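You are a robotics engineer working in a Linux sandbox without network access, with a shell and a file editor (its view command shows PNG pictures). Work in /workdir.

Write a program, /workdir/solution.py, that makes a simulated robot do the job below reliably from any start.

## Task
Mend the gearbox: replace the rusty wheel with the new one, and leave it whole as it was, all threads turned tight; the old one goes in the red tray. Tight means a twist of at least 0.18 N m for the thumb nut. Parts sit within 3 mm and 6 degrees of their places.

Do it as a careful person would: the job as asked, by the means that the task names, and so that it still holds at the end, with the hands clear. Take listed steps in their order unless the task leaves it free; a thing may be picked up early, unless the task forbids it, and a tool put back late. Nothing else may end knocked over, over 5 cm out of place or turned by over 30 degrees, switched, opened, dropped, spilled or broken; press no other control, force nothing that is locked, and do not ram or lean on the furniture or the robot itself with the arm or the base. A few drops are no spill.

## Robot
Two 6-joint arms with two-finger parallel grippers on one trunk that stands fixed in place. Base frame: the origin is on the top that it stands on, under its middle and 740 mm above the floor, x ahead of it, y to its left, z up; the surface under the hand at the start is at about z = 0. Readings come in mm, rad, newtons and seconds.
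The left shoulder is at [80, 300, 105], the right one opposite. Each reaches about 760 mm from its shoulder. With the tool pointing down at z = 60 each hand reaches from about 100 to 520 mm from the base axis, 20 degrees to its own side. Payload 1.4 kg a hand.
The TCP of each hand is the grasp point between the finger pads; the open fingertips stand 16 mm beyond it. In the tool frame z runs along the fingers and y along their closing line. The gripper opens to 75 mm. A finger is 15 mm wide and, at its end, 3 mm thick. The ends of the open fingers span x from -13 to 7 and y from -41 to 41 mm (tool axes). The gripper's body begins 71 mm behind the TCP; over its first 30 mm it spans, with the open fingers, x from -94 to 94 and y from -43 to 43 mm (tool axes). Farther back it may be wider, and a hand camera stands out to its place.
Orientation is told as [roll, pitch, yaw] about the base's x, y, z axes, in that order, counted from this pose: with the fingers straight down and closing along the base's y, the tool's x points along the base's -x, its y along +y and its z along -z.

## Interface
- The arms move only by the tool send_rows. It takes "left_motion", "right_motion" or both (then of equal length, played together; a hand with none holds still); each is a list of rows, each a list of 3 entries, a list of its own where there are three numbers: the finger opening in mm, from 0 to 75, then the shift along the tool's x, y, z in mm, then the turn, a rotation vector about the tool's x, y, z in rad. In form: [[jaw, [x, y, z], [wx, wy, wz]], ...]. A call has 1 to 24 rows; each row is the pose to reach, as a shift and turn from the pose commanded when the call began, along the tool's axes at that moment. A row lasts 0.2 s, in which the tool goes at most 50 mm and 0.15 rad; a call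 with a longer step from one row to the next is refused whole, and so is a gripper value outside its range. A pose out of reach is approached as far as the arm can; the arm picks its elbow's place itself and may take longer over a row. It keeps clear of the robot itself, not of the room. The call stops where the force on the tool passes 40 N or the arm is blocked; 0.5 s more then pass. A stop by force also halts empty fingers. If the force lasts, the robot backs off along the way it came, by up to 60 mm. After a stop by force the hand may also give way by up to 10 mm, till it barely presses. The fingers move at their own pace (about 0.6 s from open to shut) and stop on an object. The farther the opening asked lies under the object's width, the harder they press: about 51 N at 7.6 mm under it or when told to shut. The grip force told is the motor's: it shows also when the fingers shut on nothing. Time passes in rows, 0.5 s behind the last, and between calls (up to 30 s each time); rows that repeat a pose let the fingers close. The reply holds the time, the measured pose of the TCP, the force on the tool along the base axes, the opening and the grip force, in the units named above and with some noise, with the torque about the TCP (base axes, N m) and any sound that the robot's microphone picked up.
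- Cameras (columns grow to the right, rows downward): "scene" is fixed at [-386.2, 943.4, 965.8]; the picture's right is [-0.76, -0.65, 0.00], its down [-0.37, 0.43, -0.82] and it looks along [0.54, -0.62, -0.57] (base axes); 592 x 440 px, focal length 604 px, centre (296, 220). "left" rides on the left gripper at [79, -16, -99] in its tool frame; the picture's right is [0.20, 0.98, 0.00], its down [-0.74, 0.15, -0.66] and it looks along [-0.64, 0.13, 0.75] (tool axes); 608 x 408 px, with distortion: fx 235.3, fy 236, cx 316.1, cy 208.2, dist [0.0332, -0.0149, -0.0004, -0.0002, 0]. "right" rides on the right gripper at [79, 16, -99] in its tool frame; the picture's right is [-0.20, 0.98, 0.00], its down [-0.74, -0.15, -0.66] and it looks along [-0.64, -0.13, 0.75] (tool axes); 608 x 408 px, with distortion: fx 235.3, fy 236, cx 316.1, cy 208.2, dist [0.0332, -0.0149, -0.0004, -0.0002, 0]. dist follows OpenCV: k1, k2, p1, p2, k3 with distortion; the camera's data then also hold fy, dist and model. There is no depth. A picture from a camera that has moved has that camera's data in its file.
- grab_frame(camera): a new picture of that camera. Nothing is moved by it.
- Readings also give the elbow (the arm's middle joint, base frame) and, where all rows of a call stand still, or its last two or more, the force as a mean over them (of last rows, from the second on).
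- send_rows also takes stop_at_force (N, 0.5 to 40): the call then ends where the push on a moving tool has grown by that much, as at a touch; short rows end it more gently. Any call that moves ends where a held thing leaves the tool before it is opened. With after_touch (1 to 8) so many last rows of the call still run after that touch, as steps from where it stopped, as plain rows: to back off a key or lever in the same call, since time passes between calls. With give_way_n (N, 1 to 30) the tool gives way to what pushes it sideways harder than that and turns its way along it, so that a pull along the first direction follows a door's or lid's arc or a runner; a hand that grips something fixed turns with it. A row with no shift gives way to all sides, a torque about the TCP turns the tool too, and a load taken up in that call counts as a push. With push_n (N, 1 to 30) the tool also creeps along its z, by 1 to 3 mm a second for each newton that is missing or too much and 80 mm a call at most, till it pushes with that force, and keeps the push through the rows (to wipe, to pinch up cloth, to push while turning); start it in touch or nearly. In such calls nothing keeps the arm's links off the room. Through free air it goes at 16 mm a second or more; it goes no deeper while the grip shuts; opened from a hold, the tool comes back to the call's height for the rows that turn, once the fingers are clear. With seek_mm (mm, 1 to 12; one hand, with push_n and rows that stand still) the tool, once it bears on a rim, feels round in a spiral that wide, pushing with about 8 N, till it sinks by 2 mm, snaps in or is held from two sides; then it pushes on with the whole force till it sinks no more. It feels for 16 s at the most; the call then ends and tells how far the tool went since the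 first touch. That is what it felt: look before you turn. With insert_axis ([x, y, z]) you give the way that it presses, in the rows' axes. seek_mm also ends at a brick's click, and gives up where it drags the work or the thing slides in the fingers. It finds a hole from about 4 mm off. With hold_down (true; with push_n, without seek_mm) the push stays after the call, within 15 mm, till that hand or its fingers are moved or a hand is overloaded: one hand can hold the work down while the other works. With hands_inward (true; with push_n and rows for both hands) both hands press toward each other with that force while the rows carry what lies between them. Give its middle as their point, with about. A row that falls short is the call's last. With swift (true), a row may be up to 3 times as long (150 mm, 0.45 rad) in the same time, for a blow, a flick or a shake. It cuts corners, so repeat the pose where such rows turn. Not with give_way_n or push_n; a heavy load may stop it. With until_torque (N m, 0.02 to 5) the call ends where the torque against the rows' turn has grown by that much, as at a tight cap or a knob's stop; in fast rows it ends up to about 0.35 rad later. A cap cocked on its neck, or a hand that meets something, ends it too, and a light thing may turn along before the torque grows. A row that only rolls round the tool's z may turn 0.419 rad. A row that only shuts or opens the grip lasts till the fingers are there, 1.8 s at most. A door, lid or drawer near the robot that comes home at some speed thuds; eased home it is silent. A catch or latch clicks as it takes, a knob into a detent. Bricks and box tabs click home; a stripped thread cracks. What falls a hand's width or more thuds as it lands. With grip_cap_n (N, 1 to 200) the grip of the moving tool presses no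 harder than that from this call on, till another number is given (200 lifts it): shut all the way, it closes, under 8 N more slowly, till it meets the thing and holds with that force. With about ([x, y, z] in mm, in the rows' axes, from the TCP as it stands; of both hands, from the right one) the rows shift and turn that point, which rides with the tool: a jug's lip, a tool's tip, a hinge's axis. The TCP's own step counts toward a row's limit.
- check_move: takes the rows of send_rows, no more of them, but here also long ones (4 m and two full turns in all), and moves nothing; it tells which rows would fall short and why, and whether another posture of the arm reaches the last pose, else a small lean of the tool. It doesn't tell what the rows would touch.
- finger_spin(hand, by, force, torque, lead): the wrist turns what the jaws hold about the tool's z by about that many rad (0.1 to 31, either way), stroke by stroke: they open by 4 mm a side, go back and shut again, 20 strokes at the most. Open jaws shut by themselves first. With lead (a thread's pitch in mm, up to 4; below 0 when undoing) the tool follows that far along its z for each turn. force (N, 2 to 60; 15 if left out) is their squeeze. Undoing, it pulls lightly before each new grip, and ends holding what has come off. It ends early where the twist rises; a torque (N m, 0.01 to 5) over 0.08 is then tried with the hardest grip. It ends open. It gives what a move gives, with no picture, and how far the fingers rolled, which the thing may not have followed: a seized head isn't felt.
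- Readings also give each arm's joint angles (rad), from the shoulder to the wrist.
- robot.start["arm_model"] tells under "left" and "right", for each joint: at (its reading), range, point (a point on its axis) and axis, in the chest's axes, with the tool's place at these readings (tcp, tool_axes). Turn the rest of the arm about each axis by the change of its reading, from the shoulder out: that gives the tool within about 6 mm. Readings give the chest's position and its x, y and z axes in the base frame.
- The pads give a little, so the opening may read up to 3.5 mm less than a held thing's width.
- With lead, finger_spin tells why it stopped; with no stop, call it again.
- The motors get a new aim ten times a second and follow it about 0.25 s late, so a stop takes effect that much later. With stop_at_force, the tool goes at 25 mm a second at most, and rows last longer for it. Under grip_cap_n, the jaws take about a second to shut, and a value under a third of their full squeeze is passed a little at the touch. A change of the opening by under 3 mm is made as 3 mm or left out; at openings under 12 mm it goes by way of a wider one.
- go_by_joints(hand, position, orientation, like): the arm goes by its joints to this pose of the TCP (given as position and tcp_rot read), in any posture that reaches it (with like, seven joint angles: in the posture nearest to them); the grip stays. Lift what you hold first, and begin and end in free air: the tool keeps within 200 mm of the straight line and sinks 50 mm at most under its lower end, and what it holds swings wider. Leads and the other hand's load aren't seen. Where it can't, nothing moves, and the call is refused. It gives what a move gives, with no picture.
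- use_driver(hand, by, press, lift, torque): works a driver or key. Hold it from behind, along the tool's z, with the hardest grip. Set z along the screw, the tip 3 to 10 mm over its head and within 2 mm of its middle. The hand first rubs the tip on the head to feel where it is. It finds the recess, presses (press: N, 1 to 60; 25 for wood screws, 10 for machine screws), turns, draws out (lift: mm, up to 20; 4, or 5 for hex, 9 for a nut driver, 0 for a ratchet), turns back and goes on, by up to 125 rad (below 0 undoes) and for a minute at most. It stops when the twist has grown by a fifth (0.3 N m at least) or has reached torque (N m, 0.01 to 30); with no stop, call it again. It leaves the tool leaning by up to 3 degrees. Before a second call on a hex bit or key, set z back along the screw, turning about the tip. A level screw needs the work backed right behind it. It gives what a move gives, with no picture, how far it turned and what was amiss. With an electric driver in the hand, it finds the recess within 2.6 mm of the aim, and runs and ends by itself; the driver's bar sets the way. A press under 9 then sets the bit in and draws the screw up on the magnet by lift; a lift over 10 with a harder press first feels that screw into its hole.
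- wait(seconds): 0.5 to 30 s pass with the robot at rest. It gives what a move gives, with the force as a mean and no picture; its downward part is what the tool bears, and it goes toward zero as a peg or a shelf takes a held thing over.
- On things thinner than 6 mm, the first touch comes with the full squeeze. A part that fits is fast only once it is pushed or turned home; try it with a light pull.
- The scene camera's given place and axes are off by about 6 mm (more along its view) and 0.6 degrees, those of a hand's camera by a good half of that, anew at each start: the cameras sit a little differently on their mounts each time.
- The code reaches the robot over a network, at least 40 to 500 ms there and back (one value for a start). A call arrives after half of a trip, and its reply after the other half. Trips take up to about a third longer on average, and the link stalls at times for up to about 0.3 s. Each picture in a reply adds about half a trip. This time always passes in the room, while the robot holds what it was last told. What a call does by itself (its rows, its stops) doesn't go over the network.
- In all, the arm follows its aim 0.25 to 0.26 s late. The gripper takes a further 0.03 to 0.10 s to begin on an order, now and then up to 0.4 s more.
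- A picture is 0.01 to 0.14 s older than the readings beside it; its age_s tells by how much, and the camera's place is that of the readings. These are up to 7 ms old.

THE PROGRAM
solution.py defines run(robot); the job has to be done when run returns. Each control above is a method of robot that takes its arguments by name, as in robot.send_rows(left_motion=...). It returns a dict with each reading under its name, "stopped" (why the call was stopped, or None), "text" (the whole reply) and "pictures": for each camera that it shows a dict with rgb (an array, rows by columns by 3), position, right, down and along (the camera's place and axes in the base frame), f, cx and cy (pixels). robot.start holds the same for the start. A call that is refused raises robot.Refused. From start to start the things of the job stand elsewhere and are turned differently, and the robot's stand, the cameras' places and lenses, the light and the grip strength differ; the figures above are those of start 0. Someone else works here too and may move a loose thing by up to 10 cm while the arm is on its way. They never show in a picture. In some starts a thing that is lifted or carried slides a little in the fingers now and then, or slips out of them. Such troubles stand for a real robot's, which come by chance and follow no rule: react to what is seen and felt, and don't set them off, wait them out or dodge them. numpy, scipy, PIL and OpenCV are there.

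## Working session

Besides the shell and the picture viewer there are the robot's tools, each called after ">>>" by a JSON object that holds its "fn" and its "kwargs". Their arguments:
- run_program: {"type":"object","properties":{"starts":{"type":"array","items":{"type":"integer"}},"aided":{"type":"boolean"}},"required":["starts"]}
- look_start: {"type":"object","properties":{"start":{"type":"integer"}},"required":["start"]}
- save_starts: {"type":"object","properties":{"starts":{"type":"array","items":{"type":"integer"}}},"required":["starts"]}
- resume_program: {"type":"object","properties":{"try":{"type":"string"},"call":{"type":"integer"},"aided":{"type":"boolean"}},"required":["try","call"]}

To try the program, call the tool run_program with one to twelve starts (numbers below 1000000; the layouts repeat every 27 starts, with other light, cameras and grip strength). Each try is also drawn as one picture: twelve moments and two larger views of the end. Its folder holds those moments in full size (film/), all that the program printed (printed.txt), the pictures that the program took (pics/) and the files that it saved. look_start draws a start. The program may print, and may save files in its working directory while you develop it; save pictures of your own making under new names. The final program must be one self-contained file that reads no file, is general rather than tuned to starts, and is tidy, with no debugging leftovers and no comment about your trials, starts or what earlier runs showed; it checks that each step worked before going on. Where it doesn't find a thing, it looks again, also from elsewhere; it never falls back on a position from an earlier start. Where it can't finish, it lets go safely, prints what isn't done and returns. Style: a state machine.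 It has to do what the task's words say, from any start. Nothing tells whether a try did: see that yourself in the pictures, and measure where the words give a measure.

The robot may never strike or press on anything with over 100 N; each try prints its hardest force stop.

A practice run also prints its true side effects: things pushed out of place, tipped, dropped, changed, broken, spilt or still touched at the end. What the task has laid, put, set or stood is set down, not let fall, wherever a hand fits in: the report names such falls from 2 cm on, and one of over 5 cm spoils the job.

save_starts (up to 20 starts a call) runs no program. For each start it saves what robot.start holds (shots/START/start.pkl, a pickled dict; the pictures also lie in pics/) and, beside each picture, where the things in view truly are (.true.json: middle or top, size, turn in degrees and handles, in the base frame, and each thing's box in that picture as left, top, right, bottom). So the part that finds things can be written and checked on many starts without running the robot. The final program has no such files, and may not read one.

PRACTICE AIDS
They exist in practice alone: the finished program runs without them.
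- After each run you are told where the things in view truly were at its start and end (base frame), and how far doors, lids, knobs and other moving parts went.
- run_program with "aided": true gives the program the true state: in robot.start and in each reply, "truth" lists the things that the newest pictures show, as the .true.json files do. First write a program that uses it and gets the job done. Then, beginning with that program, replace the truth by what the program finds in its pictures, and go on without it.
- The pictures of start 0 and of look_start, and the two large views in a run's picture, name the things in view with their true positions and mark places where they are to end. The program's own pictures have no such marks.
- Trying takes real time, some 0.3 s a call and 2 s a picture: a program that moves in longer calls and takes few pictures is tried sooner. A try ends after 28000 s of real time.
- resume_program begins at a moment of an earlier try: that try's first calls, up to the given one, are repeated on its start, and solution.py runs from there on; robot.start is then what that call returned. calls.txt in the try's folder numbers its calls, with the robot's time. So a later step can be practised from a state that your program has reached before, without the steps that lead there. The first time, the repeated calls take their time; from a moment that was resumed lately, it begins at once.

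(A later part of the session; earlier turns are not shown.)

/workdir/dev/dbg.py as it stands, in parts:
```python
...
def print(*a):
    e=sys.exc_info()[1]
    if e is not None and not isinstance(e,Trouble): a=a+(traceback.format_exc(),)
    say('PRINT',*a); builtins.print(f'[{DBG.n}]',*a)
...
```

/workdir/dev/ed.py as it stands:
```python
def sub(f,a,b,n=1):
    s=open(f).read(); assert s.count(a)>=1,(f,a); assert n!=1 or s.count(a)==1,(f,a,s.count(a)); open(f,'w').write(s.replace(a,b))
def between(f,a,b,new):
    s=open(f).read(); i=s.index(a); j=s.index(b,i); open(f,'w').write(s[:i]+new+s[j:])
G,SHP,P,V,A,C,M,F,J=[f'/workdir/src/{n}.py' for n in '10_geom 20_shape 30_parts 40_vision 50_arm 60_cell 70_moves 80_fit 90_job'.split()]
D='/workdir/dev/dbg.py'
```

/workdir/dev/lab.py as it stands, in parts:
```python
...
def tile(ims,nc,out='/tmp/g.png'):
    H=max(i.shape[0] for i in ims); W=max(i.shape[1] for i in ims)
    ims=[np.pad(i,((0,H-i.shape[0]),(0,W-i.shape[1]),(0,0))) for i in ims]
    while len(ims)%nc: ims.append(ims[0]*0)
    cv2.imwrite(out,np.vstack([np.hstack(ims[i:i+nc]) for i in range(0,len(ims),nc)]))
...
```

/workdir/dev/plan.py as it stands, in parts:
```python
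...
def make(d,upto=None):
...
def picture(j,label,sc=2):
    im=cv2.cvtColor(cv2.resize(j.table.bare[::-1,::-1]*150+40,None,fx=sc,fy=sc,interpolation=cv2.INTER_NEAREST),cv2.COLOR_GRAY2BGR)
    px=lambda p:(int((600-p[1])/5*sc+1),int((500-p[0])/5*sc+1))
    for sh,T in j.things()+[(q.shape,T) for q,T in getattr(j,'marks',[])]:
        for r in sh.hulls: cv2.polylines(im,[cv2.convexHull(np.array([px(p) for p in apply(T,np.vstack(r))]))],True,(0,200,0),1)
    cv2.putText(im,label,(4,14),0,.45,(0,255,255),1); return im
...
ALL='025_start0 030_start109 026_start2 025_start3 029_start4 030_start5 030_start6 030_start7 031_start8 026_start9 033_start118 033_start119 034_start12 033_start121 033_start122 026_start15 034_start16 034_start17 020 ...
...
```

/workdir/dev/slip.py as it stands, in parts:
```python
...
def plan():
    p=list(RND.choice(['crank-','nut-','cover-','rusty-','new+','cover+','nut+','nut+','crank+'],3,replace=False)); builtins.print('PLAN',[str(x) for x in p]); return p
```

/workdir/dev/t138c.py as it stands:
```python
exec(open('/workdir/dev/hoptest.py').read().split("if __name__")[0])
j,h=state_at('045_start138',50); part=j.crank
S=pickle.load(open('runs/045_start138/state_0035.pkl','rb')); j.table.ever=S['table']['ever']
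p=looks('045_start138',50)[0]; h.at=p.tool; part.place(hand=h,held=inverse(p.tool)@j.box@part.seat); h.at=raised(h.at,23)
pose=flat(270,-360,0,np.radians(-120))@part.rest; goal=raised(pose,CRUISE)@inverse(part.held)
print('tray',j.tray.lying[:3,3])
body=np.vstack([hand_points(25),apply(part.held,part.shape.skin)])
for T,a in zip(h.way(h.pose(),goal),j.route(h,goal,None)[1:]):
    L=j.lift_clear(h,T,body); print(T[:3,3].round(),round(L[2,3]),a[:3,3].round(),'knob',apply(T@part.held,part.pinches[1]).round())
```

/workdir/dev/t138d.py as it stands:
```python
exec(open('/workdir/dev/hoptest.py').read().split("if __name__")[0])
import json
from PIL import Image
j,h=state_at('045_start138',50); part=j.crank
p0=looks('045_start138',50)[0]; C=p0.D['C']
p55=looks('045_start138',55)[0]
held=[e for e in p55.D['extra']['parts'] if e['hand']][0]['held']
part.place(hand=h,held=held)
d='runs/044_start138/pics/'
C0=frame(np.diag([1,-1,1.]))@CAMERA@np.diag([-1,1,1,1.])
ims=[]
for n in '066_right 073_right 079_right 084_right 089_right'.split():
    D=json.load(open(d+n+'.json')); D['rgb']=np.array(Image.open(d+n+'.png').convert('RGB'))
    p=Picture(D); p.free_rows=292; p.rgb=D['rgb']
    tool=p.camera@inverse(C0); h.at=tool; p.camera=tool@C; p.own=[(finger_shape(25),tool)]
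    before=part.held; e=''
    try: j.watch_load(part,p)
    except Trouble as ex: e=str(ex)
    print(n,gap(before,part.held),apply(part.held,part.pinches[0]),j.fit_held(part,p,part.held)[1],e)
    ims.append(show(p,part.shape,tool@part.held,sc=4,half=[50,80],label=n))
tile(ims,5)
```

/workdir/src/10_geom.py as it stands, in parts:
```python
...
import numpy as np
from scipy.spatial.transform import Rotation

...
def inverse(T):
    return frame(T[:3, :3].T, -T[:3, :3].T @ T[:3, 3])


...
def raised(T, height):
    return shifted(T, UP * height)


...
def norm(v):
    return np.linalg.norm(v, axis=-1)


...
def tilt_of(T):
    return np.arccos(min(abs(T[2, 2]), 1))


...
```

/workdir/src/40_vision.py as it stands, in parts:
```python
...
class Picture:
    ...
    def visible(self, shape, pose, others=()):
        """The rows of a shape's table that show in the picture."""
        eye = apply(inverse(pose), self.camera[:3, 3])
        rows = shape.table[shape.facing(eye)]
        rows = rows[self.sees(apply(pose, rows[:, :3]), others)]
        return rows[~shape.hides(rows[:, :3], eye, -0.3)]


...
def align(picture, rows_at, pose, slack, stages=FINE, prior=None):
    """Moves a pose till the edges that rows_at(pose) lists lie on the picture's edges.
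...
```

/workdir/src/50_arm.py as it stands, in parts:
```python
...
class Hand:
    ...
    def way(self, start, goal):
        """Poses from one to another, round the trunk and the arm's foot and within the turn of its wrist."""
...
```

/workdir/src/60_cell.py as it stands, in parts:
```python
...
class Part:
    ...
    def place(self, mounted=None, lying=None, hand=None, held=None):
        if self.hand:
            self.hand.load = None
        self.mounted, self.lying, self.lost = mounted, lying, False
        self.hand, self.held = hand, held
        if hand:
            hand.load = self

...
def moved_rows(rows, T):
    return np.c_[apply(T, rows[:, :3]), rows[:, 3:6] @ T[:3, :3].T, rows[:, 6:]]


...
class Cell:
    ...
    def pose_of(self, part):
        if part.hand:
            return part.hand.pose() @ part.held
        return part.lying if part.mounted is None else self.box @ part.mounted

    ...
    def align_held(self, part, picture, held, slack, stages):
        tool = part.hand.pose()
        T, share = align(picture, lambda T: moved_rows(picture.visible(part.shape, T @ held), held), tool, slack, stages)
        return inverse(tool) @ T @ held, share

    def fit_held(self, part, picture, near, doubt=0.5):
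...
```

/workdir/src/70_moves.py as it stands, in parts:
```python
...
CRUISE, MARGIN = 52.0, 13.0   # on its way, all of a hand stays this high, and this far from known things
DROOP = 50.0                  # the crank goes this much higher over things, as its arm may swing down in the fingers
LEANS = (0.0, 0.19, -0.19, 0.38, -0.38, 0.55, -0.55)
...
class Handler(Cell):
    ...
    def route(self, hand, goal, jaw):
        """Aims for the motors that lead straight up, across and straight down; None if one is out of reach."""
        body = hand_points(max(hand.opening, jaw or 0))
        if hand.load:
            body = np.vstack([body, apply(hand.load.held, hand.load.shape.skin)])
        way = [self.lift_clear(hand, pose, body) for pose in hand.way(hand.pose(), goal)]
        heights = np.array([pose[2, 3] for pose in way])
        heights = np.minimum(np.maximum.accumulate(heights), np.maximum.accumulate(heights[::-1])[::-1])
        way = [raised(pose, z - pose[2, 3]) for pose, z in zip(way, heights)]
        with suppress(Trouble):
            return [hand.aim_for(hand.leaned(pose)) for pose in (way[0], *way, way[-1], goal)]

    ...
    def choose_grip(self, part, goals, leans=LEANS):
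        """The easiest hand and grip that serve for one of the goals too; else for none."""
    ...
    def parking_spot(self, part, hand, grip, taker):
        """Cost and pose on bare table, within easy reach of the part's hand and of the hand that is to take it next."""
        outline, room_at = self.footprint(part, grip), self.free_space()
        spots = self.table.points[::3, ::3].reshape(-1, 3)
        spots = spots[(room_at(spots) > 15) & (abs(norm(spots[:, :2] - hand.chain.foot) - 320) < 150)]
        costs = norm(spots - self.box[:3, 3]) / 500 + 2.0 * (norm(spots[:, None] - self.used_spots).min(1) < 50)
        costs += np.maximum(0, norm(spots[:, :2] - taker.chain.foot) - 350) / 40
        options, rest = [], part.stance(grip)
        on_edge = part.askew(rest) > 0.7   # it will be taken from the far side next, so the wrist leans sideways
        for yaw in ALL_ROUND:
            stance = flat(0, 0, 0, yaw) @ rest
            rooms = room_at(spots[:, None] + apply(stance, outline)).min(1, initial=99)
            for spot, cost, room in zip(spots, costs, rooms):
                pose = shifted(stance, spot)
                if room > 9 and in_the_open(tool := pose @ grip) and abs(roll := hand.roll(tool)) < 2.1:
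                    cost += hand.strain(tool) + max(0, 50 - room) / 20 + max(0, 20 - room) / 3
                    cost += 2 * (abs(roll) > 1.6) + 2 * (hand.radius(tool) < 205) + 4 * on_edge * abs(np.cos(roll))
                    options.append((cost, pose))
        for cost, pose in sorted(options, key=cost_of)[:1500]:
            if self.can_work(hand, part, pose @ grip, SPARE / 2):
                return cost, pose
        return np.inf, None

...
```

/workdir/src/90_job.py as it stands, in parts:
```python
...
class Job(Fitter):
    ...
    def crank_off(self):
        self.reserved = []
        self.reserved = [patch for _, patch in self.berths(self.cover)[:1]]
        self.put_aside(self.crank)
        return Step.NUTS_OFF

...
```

```bash
cd /workdir && python3 - <<'E'
exec(open('dev/ed.py').read())
sub(C,'''        tool = part.hand.pose()
        T, share = align(picture, lambda T: moved_rows(picture.visible(part.shape, T @ held), held), tool, slack, stages)
        return inverse(tool) @ T @ held, share
''','''        def rows_at(tool):
            return moved_rows(picture.visible(part.shape, tool @ held), held)

        seen, share = align(picture, rows_at, part.hand.pose(), slack, stages)
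        return inverse(part.hand.pose()) @ seen @ held, share
''')
sub(M,'DROOP = 50.0 ','DROOP = 85.0 ')
sub(M,'''        heights = np.array([pose[2, 3] for pose in way])
''','''        heights = maximum_filter1d([pose[2, 3] for pose in way], 3)
''')
sub(G,'from scipy.spatial','from scipy.ndimage import maximum_filter1d\nfrom scipy.spatial')
E
awk 'length>120' src/*.py; OMP_NUM_THREADS=1 python3 dev/t138c.py; OMP_NUM_THREADS=1 python3 dev/t138d.py; cat dev/plan.py | head -90
```

```text
tray [ 364.83 -220.86   -2.04]
[153. -21.  93.] 98 [147.   7. 108.] knob [249. -30. 115.]
[161. -44.  91.] 101 [157. -15. 108.] knob [258. -51. 112.]
[169. -67.  90.] 100 [168. -38. 107.] knob [266. -73. 110.]
[177. -89.  89.] 99 [179. -61. 107.] knob [275. -95. 107.]
[ 185. -112.   88.] 88 [189. -84. 106.] knob [ 283. -119.  105.]
[ 193. -135.   87.] 87 [ 200. -108.  105.] knob [ 291. -143.  103.]
[ 208. -151.   85.] 85 [ 216. -126.  162.] knob [ 305. -162.  100.]
[ 224. -169.   84.] 159 [ 234. -145.  162.] knob [ 321. -184.   98.]
[ 239. -190.   83.] 159 [ 252. -167.  161.] knob [ 335. -210.   95.]
[ 251. -214.   82.] 159 [ 267. -193.  161.] knob [ 347. -240.   93.]
[ 261. -240.   81.] 159 [ 279. -221.  161.] knob [ 355. -271.   90.]
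[ 267. -267.   79.] 159 [ 288. -250.  160.] knob [ 359. -304.   88.]
[ 270. -293.   78.] 78 [ 292. -278.  160.] knob [ 360. -334.   86.]
[ 269. -317.   77.] 77 [ 295. -305.   78.] knob [ 357. -363.   83.]
[ 266. -339.   76.] 76 [ 293. -329.   77.] knob [ 353. -387.   81.]
[ 274. -361.   75.] 75 [ 301. -353.   75.] knob [ 360. -412.   78.]
066_right [-0.94  0.06 -0.42 -0.   -0.   -0.  ] [-0.29 -0.45  7.7 ] 0.5618884857781182 
073_right [-4.85  1.38  4.01 -0.03  0.39  0.14] [-9.84  0.21 12.66] 0.42080986015667415 the crank has swung round in the fingers
079_right [-10.99  -0.85   6.83   0.    -0.2   -0.02] [-18.48  -0.53  18.78] 0.4904785781167992 the crank has swung round in the fingers
084_right [-0.07 -0.24  0.13  0.   -0.   -0.01] [-18.56  -0.75  18.91] 0.5704737771882272 
089_right [-0.21 -0.15  0.02 -0.   -0.   -0.  ] [-18.76  -0.9   18.92] 0.5708283587833146 
# offline test of the planning: plan.py trials dir...   (the map comes from the survey's pictures only)
exec(open('/workdir/dev/lab.py').read())
import copy,time
def make(d,upto=None):
    n=int(d.split('start')[1])
    class R: start=pickle.load(open(f'/workdir/shots/{n%27}/start.pkl','rb')); Refused=KeyError
    j=Job(R); L=[]
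    for f in sorted(glob.glob(f'/workdir/runs/{d}/look_*.pkl')):
        p=load_look(f); E=p.D['extra']
        if upto is None and 'state' in E and E['parts'][5]['lying'] is not None and not E['parts'][5]['lost'] and 'close_in' in p.D['where']: break
        if upto is not None and p.n>upto: break
        j.box=E['box']; j.state=E['state']
        for q,e in zip(j.parts,E['parts']):
            q.mounted,q.lying,q.lost=e['mounted'],e['lying'],e['lost']; q.hand=None
            if e['hand']: q.lost=True
        own=E['state'][3:9] if p.D['side']=='right' else E['state'][9:]
        held=[(q.shape,p.tool@e['held']) for q,e in zip(j.parts,E['parts']) if e['hand']==p.D['side']]
        if E['box'] is not None and 'find_camera' not in p.D['where'] and 'locate_box' not in p.D['where']: j.table.learn(p,held+j.things())
    j.hands[0].offsets,j.hands[1].offsets=j.state[3:9],j.state[9:]
    if upto is None:
        for q in (j.new,j.tray): q.lost=False
    return j
def picture(j,label,sc=2):
    im=cv2.cvtColor(cv2.resize(j.table.bare[::-1,::-1]*150+40,None,fx=sc,fy=sc,interpolation=cv2.INTER_NEAREST),cv2.COLOR_GRAY2BGR)
    px=lambda p:(int((600-p[1])/5*sc+1),int((500-p[0])/5*sc+1))
    for sh,T in j.things()+[(q.shape,T) for q,T in getattr(j,'marks',[])]:
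        for r in sh.hulls: cv2.polylines(im,[cv2.convexHull(np.array([px(p) for p in apply(T,np.vstack(r))]))],True,(0,200,0),1)
    cv2.putText(im,label,(4,14),0,.45,(0,255,255),1); return im
if __name__=='__main__' and sys.argv[1]=='map':
    tile([picture(make(a.split(':')[0],int(a.split(':')[1]) if ':' in a else None),a) for a in sys.argv[2:]],3)
def simulate(j,rng,log):
    j.marks=[]
    def pick(part,goals=None,leans=LEANS):
        hand,grip=j.choose_grip(part,goals,leans); tool=j.pose_of(part)@grip
        tight=j.tightness(hand,part,tool); lean=tilt_of(tool)
        held=shifted(turned(inverse(grip),[0,rng.normal()*.025,rng.normal()*.02],PAD*UP),[rng.normal()*1.2,0,rng.normal()*1.2])
        part.place(hand=hand,held=held); log.append(f'{part.name[:3]}:{hand.side[0]}'+(f'/{lean:.1f}' if lean>.25 else '')+('t' if tight else ''))
    def set_down(part,pose):
        part.place(lying=pose@flat(*rng.normal(size=2)*2,0,rng.normal()*.03)); j.marks.append((part,pose)); return True
    ps=j.parking_spot
    def spot(part,hand,grip,taker):
        c,T=ps(part,hand,grip,taker)
        if part.hand: log.append(f'({c:.1f})')
        return c,T
    j.parking_spot=spot; j.pick=pick; j.set_down=set_down; j.travel=j.look=j.overlook=j.locate=lambda *a:None
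    j.unscrew=lambda nut:pick(nut,None,(0.0,))
    j.crank_off(); j.nuts_off(); j.cover_off()
    goal=j.fetch(j.old,lambda:j.old.alike(flat(*j.tray.lying[:2,3],4))); j.old.place(lying=goal); log.append('|')
    for part in (j.new,j.cover,*j.nuts,j.crank):
        seat=j.seat_for(part,raised(part.seat,8*(part in j.nuts))); part.place(mounted=raised(seat,-8*(part in j.nuts)))
ALL='025_start0 030_start109 026_start2 025_start3 029_start4 030_start5 030_start6 030_start7 031_start8 026_start9 033_start118 033_start119 034_start12 033_start121 033_start122 026_start15 034_start16 034_start17 020_start72 023_start73 034_start20 023_start75 034_start22 020_start77 034_start24 034_start25 034_start26'.split()
def trial(a):
    k,seed=a; d=ALL[k]; j=make(d); rng=np.random.default_rng(seed*100+k); log=[]; t=time.time()
    if seed>=100:
        for q in (j.new,j.tray):
            for _ in range(30):
                T=shifted(q.lying,[*(rng.uniform(-1,1,2)*70),0]); P=apply(T,q.shape.skin)
                if j.clearance(P,q)>10 and j.table.was_bare(T[None,:3,3]).all(): 
                    old=apply(q.lying,q.shape.skin); q.lying=T
                    if q is j.tray or q.lying[2,3]<4:
                        m=np.zeros_like(j.table.bare); cv2.fillConvexPoly(m,cv2.convexHull(j.table.cells(old)[:,::-1].astype(np.int32)),1); j.table.bare|=cv2.dilate(m,np.ones((5,5)))
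                    break
    try: simulate(j,rng,log); r='ok'
    except Trouble as e: r='FAIL '+str(e)+f' {j.new.lying[:2,3] if j.new.lying is not None else 0} r={j.hands[1].radius(j.pose_of(j.new)):.0f}'
    return f'{k} s{seed} {time.time()-t:.0f}s {r} '+' '.join(log).replace(' (','('),picture(j,f'{k} s{seed}')
if __name__=='__main__' and sys.argv[1]=='sim':
    from multiprocessing import Pool
    ks=range(27) if sys.argv[2]=='all' else eval(sys.argv[2]); out=Pool(2).map(trial,[(k,s) for s in map(int,sys.argv[3:]) for k in ks],1)
    for o in out: print(o[0])
    tile([o[1] for o in out],3)
```

```bash
cd /workdir && cat > dev/crankway.py <<'E'
import sys; sys.argv=['x','none']+sys.argv[1:]
exec(open('/workdir/dev/plan.py').read().split("if __name__=='__main__' and sys.argv[1]=='sim'")[0])
def one(k):
    j=make(ALL[k]); out=[]; j.marks=[]
    def pick(part,goals=None,leans=LEANS):
        hand,grip=j.choose_grip(part,goals,leans); hand.at_=raised(j.pose_of(part)@grip,23); hand.pose=lambda:hand.at_
        j.link.last[hand.side+'_opening']=25; part.place(hand=hand,held=inverse(grip))
    def travel(hand,goal,jaw=None):
        r=j.route(hand,goal,jaw); way=hand.way(hand.pose(),goal)
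        out.append(f'{hand.side} to {goal[:2,3].round()} len {len(r)} top {max(a[2,3] for a in r):.0f} high {sum(a[2,3]>140 for a in r)} maxtilt {max(tilt_of(a) for a in r):.2f}' if r else 'NO ROUTE')
        for T in way[::2]: j.marks.append((j.crank,T@j.crank.held))
    def set_down(part,pose): part.place(lying=pose); return True
    j.pick=pick; j.travel=travel; j.set_down=set_down; j.look=j.overlook=j.locate=lambda *a:None
    j.crank_off()
    return f'{k} '+' '.join(out),picture(j,str(k))
if __name__=='__main__':
    from multiprocessing import Pool
    out=Pool(2).map(one,range(27),1)
    for o in out: print(o[0])
    tile([o[1] for o in out],4)
E
time OMP_NUM_THREADS=1 python3 dev/crankway.py
```

```text
0 right to [ 349. -136.] len 11 top 102 high 0 maxtilt 0.21
1 right to [ 334. -135.] len 12 top 103 high 0 maxtilt 0.22
2 left to [348. 147.] len 14 top 104 high 0 maxtilt 0.19
3 left to [318. 103.] len 13 top 100 high 0 maxtilt 0.23
4 left to [303. 253.] len 13 top 103 high 0 maxtilt 0.21
5 right to [ 274. -210.] len 12 top 105 high 0 maxtilt 0.17
6 right to [ 273. -378.] len 18 top 161 high 4 maxtilt 0.19
7 right to [ 364. -165.] len 11 top 101 high 0 maxtilt 0.16
8 right to [ 256. -394.] len 19 top 160 high 7 maxtilt 0.18
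9 right to [ 304. -134.] len 11 top 102 high 0 maxtilt 0.17
10 right to [ 349. -179.] len 11 top 103 high 0 maxtilt 0.20
11 right to [ 256. -394.] len 13 top 105 high 0 maxtilt 0.27
12 right to [ 289. -209.] len 12 top 107 high 0 maxtilt 0.10
13 right to [ 349. -301.] len 10 top 102 high 0 maxtilt 0.14
14 right to [ 288. -332.] len 17 top 159 high 7 maxtilt 0.13
15 left to [333. 148.] len 12 top 105 high 0 maxtilt 0.16
16 right to [ 334. -120.] len 12 top 102 high 0 maxtilt 0.20
17 right to [ 349. -151.] len 10 top 102 high 0 maxtilt 0.17
18 right to [ 228. -177.] len 13 top 103 high 0 maxtilt 0.15
19 right to [ 376. -221.] len 14 top 104 high 0 maxtilt 0.15
20 right to [ 273. -268.] len 11 top 103 high 0 maxtilt 0.14
21 left to [334. 211.] len 13 top 100 high 0 maxtilt 0.17
22 right to [ 257. -393.] len 19 top 165 high 6 maxtilt 0.18
23 right to [303. -43.] len 11 top 100 high 0 maxtilt 0.16
24 right to [ 349. -121.] len 11 top 101 high 0 maxtilt 0.18
25 right to [ 334. -164.] len 11 top 103 high 0 maxtilt 0.21
26 right to [ 334. -179.] len 13 top 104 high 0 maxtilt 0.19
real	0m21.393s
user	0m39.178s
sys	0m0.964s
```

View /tmp/g.png

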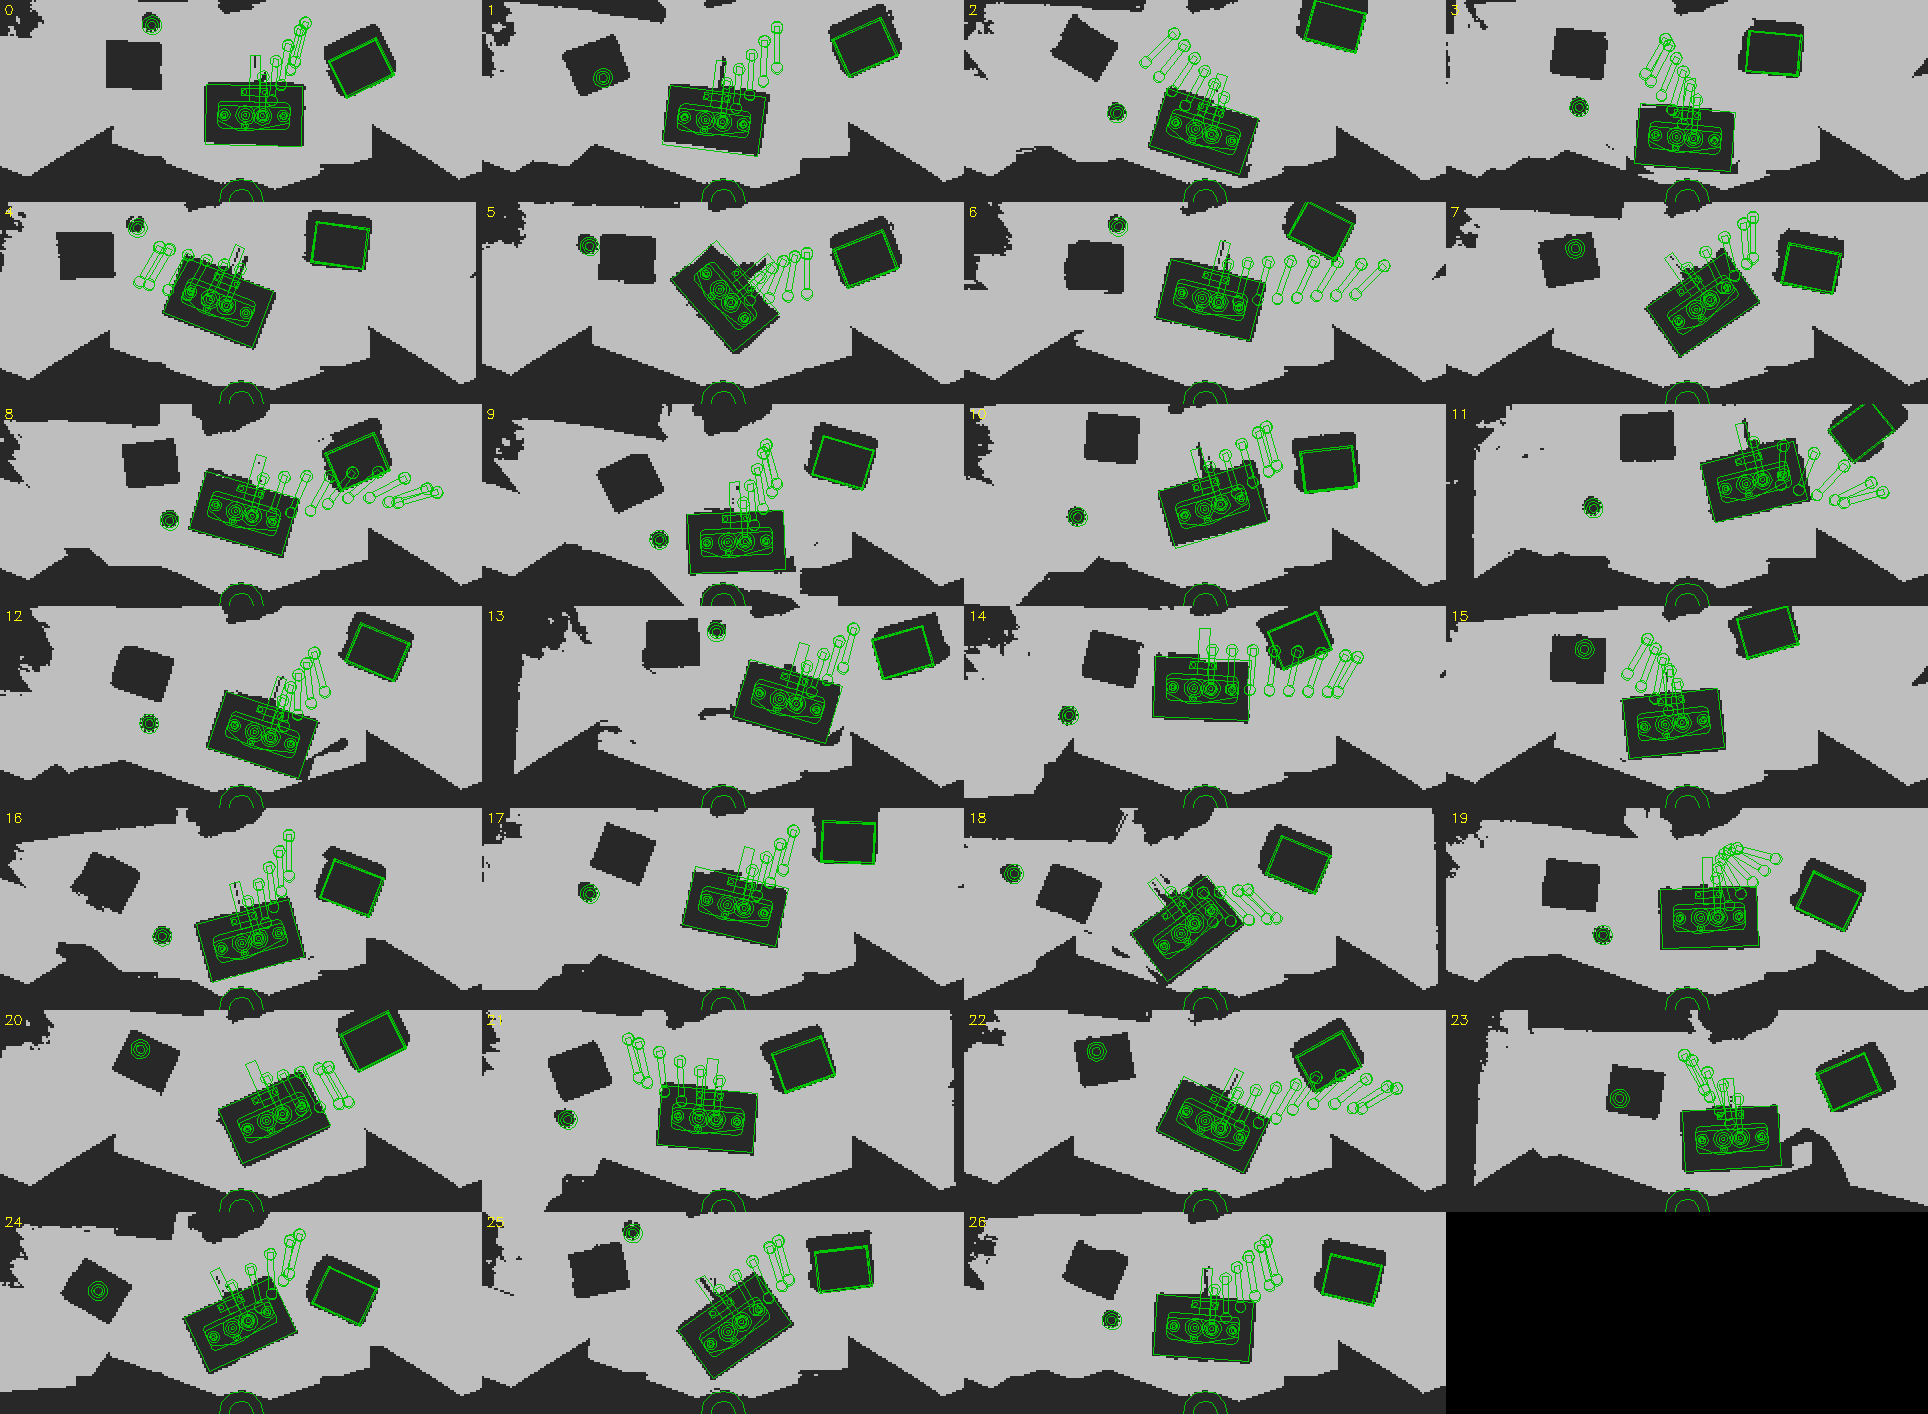

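```bash
cd /workdir && python3 - <<'E'
exec(open('dev/ed.py').read())
sub(M,'''        costs = norm(spots - self.box[:3, 3]) / 500 + 2.0 * (norm(spots[:, None] - self.used_spots).min(1) < 50)
''','''        far = 150 if part is self.crank else 500   # held at one end, the crank stands a long carry worst
        costs = (norm(spots - self.box[:3, 3]) - 200) / far + 2.0 * (norm(spots[:, None] - self.used_spots).min(1) < 50)
''')
E
awk 'length>120' src/*.py; OMP_NUM_THREADS=1 python3 dev/crankway.py;  OMP_NUM_THREADS=1 python3 dev/plan.py sim all 0 101 | cut -c1-150
```

```text
0 right to [ 349. -136.] len 11 top 102 high 0 maxtilt 0.21
1 left to [362. 162.] len 14 top 104 high 0 maxtilt 0.15
2 left to [348. 147.] len 14 top 104 high 0 maxtilt 0.19
3 left to [318. 103.] len 13 top 100 high 0 maxtilt 0.23
4 left to [303. 253.] len 13 top 103 high 0 maxtilt 0.21
5 right to [ 274. -210.] len 12 top 105 high 0 maxtilt 0.17
6 right to [ 288. -252.] len 13 top 104 high 0 maxtilt 0.19
7 right to [ 364. -165.] len 11 top 101 high 0 maxtilt 0.16
8 right to [ 333. -148.] len 11 top 103 high 0 maxtilt 0.15
9 right to [ 304. -121.] len 11 top 102 high 0 maxtilt 0.18
10 right to [ 349. -179.] len 11 top 103 high 0 maxtilt 0.20
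11 right to [ 256. -379.] len 12 top 104 high 0 maxtilt 0.27
12 right to [ 289. -209.] len 12 top 107 high 0 maxtilt 0.10
13 right to [ 349. -301.] len 10 top 102 high 0 maxtilt 0.14
14 right to [ 242. -183.] len 12 top 102 high 0 maxtilt 0.18
15 left to [333. 148.] len 12 top 105 high 0 maxtilt 0.16
16 right to [ 334. -120.] len 12 top 102 high 0 maxtilt 0.20
17 right to [ 349. -151.] len 10 top 102 high 0 maxtilt 0.17
18 right to [319. -89.] len 11 top 102 high 0 maxtilt 0.14
19 right to [ 349. -211.] len 12 top 103 high 0 maxtilt 0.17
20 right to [ 274. -254.] len 11 top 103 high 0 maxtilt 0.15
21 left to [334. 211.] len 13 top 100 high 0 maxtilt 0.17
22 right to [ 303. -178.] len 12 top 109 high 0 maxtilt 0.14
23 right to [303. -43.] len 11 top 100 high 0 maxtilt 0.16
24 right to [ 349. -121.] len 11 top 101 high 0 maxtilt 0.18
25 right to [ 334. -164.] len 11 top 103 high 0 maxtilt 0.21
26 right to [ 334. -166.] len 12 top 104 high 0 maxtilt 0.21
0 s0 3s ok cra:r(1.0) thu:l(0.4) thu:r(0.8) cov:l(0.7) rus:r | new:l cov:l thu:l thu:r cra:r
1 s0 3s ok cra:l(0.9) thu:l(1.1) thu:r(0.1) cov:l(0.6) rus:r | new:l cov:l thu:l thu:r cra:l
2 s0 4s ok cra:l(0.7) thu:l(0.6) thu:r(0.0) cov:l(0.6) rus:r | new:l cov:l thu:l thu:r cra:l
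3 s0 3s ok cra:l(0.3) thu:l(1.1) thu:r(0.5) cov:l(0.7) rus:r | new:l cov:l thu:l thu:r cra:l
4 s0 3s ok cra:l(1.2) thu:l(1.7) thu:r(0.2) cov:l(1.2) rus:r | new:l cov:l thu:l thu:r cra:l
5 s0 3s ok cra:r(0.7) thu:l(0.2) thu:r(1.0) cov:l(0.6) rus:r | new:l cov:l thu:l thu:r cra:r
6 s0 4s ok cra:r(1.1) thu:l(1.0) thu:r(0.6) cov:l(0.6) rus:r | new:l cov:l thu:l thu:r cra:r
7 s0 4s ok cra:r(2.1) thu:r(1.6) thu:r(2.4) cov:l(0.6) rus:r | new:l cov:l thu:r thu:r cra:r
8 s0 3s ok cra:r(1.2) thu:l(0.9) thu:r(0.6) cov:l(0.5) rus:r | new:l cov:l thu:l thu:r cra:r
9 s0 3s ok cra:r(0.5) thu:l(0.1) thu:r(0.8) cov:l(0.6) rus:r | new:l cov:l thu:l thu:r cra:r
10 s0 4s ok cra:r(2.3) thu:l(0.2) thu:r(1.4) cov:l(0.6) rus:r | new:l cov:l thu:l thu:r cra:r
11 s0 8s ok cra:r(0.8) thu:r(0.4) thu:r(1.2) cov:r(0.5) rus:r | new:l/0.4 cov:r thu:r thu:r cra:r
12 s0 4s ok cra:r(0.7) thu:l(0.3) thu:r(0.7) cov:l(0.7) rus:r | new:l cov:l thu:l thu:r cra:r
13 s0 4s ok cra:r(1.2) thu:r(0.7) thu:r(1.5) cov:r(1.3) rus:r | new:r cov:r thu:r thu:r cra:r
14 s0 5s ok cra:r(0.9) thu:l(0.3) thu:r(0.1) cov:l(0.5) rus:r | new:l cov:l thu:l thu:r cra:r
15 s0 5s ok cra:l(1.3) thu:l(1.3) thu:r(0.1) cov:l(0.6) rus:r | new:l cov:l thu:l thu:r cra:l
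16 s0 3s ok cra:r(0.8) thu:l(0.8) thu:r(1.4) cov:r(1.6) rus:r | new:l cov:r thu:l thu:r cra:r
17 s0 4s ok cra:r(1.3) thu:l(0.5) thu:r(0.3) cov:l(0.7) rus:r | new:l cov:l thu:l thu:r cra:r
18 s0 3s ok cra:r(1.6) thu:l(0.6) thu:r(1.4) cov:r(0.6) rus:r | new:l cov:r thu:l thu:r cra:r
19 s0 5s ok cra:r(1.2) thu:l(0.1) thu:r(0.9) cov:l(0.8) rus:r | new:lt cov:l thu:l thu:r cra:r
20 s0 5s ok cra:r(1.8) thu:r(2.6) thu:r(2.7) cov:r(0.4) rus:r | new:l cov:r thu:l thu:r cra:r
21 s0 3s ok cra:l(1.2) thu:l(1.3) thu:r(0.5) cov:l(1.1) rus:r | new:l cov:l thu:l thu:r cra:l
22 s0 4s ok cra:r(1.1) thu:l(0.3) thu:r(0.5) cov:l(0.6) rus:r | new:l cov:l thu:l thu:r cra:r
23 s0 5s ok cra:r(1.8) thu:r(1.2) thu:r(1.9) cov:r(0.6) rus:r | new:l cov:r thu:r thu:r cra:r
24 s0 3s ok cra:r(1.9) thu:l(0.1) thu:r(2.4) cov:r(1.4) rus:r | new:l cov:r thu:l thu:r cra:r
25 s0 3s ok cra:r(1.9) thu:r(0.9) thu:r(1.7) cov:l(0.4) rus:r | new:l cov:l thu:r thu:r cra:r
26 s0 3s ok cra:r(0.8) thu:l(0.7) thu:r(0.6) cov:l(0.6) rus:r | new:l cov:l thu:l thu:r cra:r
0 s101 3s ok cra:r(1.1) thu:l(0.8) thu:r(1.2) cov:l(0.7) rus:r | new:l cov:l thu:l thu:r cra:r
1 s101 3s ok cra:l(0.7) thu:l(1.4) thu:r(0.1) cov:l(0.6) rus:r | new:l cov:l thu:l thu:r cra:l
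2 s101 4s ok cra:l(0.7) thu:l(0.6) thu:r(0.0) cov:l(0.6) rus:r | new:l cov:l thu:l thu:r cra:l
3 s101 4s ok cra:l(0.5) thu:l(1.3) thu:r(0.2) cov:l(0.6) rus:r | new:l cov:l thu:l thu:r cra:l
4 s101 3s ok cra:l(0.7) thu:l(1.5) thu:r(0.5) cov:l(0.6) rus:r | new:l cov:l thu:l thu:r cra:l
5 s101 4s ok cra:r(0.6) thu:l(0.1) thu:r(1.7) cov:l(0.7) rus:r | new:l cov:l thu:l thu:r cra:r
6 s101 3s ok cra:r(1.5) thu:l(0.8) thu:r(1.5) cov:l(0.7) rus:r | new:l cov:l thu:l thu:r cra:r
7 s101 4s ok cra:r(1.7) thu:r(1.9) thu:r(1.5) cov:l(0.7) rus:r | new:l cov:l thu:r thu:r cra:r
8 s101 4s ok cra:r(0.5) thu:l(0.9) thu:r(0.2) cov:l(0.5) rus:r | new:l cov:l thu:l thu:r cra:r
9 s101 3s ok cra:r(1.2) thu:l(0.1) thu:r(0.4) cov:l(0.8) rus:r | new:l cov:l thu:l thu:r cra:r
10 s101 4s ok cra:r(1.6) thu:l(0.6) thu:r(1.5) cov:l(0.4) rus:r | new:l/0.4 cov:l thu:l thu:r cra:r
11 s101 7s ok cra:r(0.6) thu:r(0.6) thu:r(1.4) cov:r(0.7) rus:r | new:l/0.4 cov:r thu:r thu:r cra:r
12 s101 5s ok cra:r(0.3) thu:l(0.4) thu:r(1.2) cov:l(0.8) rus:r | new:lt cov:l thu:l thu:r cra:r
13 s101 3s ok cra:r(3.2) thu:r(1.4) thu:r(2.6) cov:r(1.6) rus:r | new:r cov:r thu:r thu:r cra:r
14 s101 7s ok cra:r(0.5) thu:l(0.4) thu:r(0.4) cov:l(0.5) rus:r | new:l cov:l thu:l thu:r cra:r
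15 s101 7s ok cra:l(1.1) thu:l(1.3) thu:r(0.1) cov:l(0.6) rus:r | new:l cov:l thu:l thu:r cra:l
16 s101 4s ok cra:r(0.6) thu:l(0.7) thu:r(0.6) cov:l(0.5) rus:r | new:l cov:l thu:l thu:r cra:r
17 s101 4s ok cra:r(1.4) thu:l(0.3) thu:r(1.1) cov:l(0.6) rus:r | new:l cov:l thu:l thu:r cra:r
18 s101 5s ok cra:r(2.0) thu:l(0.6) thu:r(0.6) cov:r(0.6) rus:r | new:l cov:r thu:l thu:r cra:r
19 s101 4s ok cra:r(1.2) thu:l(0.6) thu:r(1.1) cov:l(0.5) rus:r | new:l/0.6 cov:l thu:l thu:r cra:r
20 s101 4s ok cra:r(1.4) thu:r(2.5) thu:r(2.5) cov:r(1.4) rus:r | new:l cov:r thu:r thu:r cra:r
21 s101 4s ok cra:l(1.1) thu:l(1.2) thu:r(0.5) cov:r(0.2) rus:r | new:l cov:r thu:l thu:r cra:l
22 s101 3s ok cra:r(1.6) thu:l(0.5) thu:r(1.1) cov:l(0.5) rus:r | new:l cov:l thu:l thu:r cra:r
23 s101 5s ok cra:r(1.7) thu:r(2.1) thu:r(2.4) cov:r(0.4) rus:r | new:l cov:r thu:r thu:r cra:r
24 s101 3s ok cra:r(2.4) thu:l(0.7) thu:r(0.8) cov:l(0.7) rus:r | new:l cov:l thu:l thu:r cra:r
25 s101 3s ok cra:r(1.2) thu:r(1.5) thu:r(3.7) cov:l(0.4) rus:r | new:l cov:l thu:r thu:r cra:r
26 s101 4s ok cra:r(0.6) thu:l(0.8) thu:r(0.9) cov:l(0.6) rus:r | new:lt cov:l thu:l thu:r cra:r
```

```bash
cd /workdir && python3 - <<'E'
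exec(open('dev/ed.py').read())
sub(M,'(norm(spots - self.box[:3, 3]) - 200) / far','norm(spots - self.box[:3, 3]) / far')
sub(M,'# held at one end, the crank stands a long carry worst','# the crank is held at one end, so its way is kept short')
E
awk 'length>120' src/*.py; cat src/[1-9]*.py > solution.py && python3 -c "import solution" && cp solution.py bak/solution_046.py && cp -r src bak/src_046 && md5sum solution.py && diff bak/solution_044.py solution.py
```

```text
e6bc824f15e976795575f9a1998b1f3e  solution.py
14a15
> from scipy.ndimage import maximum_filter1d
1142a1144,1150
>     def align_held(self, part, picture, held, slack, stages):
>         def rows_at(tool):
>             return moved_rows(picture.visible(part.shape, tool @ held), held)
> 
>         seen, share = align(picture, rows_at, part.hand.pose(), slack, stages)
>         return inverse(part.hand.pose()) @ seen @ held, share
> 
1145,1146d1152
<         tool = part.hand.pose()
< 
1148d1153
<             held = raised(near, slid)
1150,1152c1155,1156
<             T, share = align(picture, lambda T: moved_rows(picture.visible(part.shape, T @ held), held), tool, slack,
<                              WIDE if tipped else FINE)
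<             return inverse(tool) @ T @ held, share - 0.03 * bool(slid) - 0.06 * tipped
---
>             held, share = self.align_held(part, picture, raised(near, slid), slack, WIDE if tipped else FINE)
>             return held, share - 0.03 * bool(slid) - 0.06 * tipped
1157,1158c1161,1162
<         """Follows a held part. One that has swung far down between the pads has to be stood up anew."""
<         before = part.held
---
>         """Follows a held part. One that has swung down or slid off to one side of the pads has to be stood up anew."""
>         before, pad = part.held, PAD * UP
1161c1165
<             lever, down = apply(before, part.shape.middle) - PAD * UP, -part.hand.pose()[2, :3]
---
>             lever, down = apply(before, part.shape.middle) - pad, -part.hand.pose()[2, :3]
1163,1165c1167,1171
<             swings = [turned(before, [0, tip, 0], PAD * UP) for tip in np.linspace(0, hang, 13)[1:]]
<             swung = best_fit(self.fit_held(part, picture, swing) for swing in swings)[0]
<             held = best_fit([(held, share + 0.07), self.fit_held(part, picture, swung)])[0]
---
>             guesses = [shifted(turned(before, [0, tip, 0], pad), slide) for tip in np.linspace(0, hang, 13)
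>                        for slide in lattice([-12, 0, 12], [0], [0, 9])]
>             loose = [4, 0.5, 4, 0.01, 0.1, 0.1]
>             swung = best_fit(self.align_held(part, picture, guess, loose, WIDE) for guess in guesses)[0]
>             held = best_fit([(held, share + 0.1), self.fit_held(part, picture, swung)])[0]
1167c1173
<         if abs(gap(before, held)[4]) > 0.25:
---
>         if abs(gap(before, held)[4]) > 0.25 or abs(apply(held @ inverse(before), pad)[0]) > 7:
1290c1296
< DROOP = 50.0                  # the crank goes this much higher over things, as its arm may swing down in the fingers
---
> DROOP = 85.0                  # the crank goes this much higher over things, as its arm may swing down in the fingers
1335c1341
<         heights = np.array([pose[2, 3] for pose in way])
---
>         heights = maximum_filter1d([pose[2, 3] for pose in way], 3)
1636c1642,1643
<         costs = norm(spots - self.box[:3, 3]) / 500 + 2.0 * (norm(spots[:, None] - self.used_spots).min(1) < 50)
---
>         far = 150 if part is self.crank else 500   # the crank is held at one end, so its way is kept short
>         costs = norm(spots - self.box[:3, 3]) / far + 2.0 * (norm(spots[:, None] - self.used_spots).min(1) < 50)
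```

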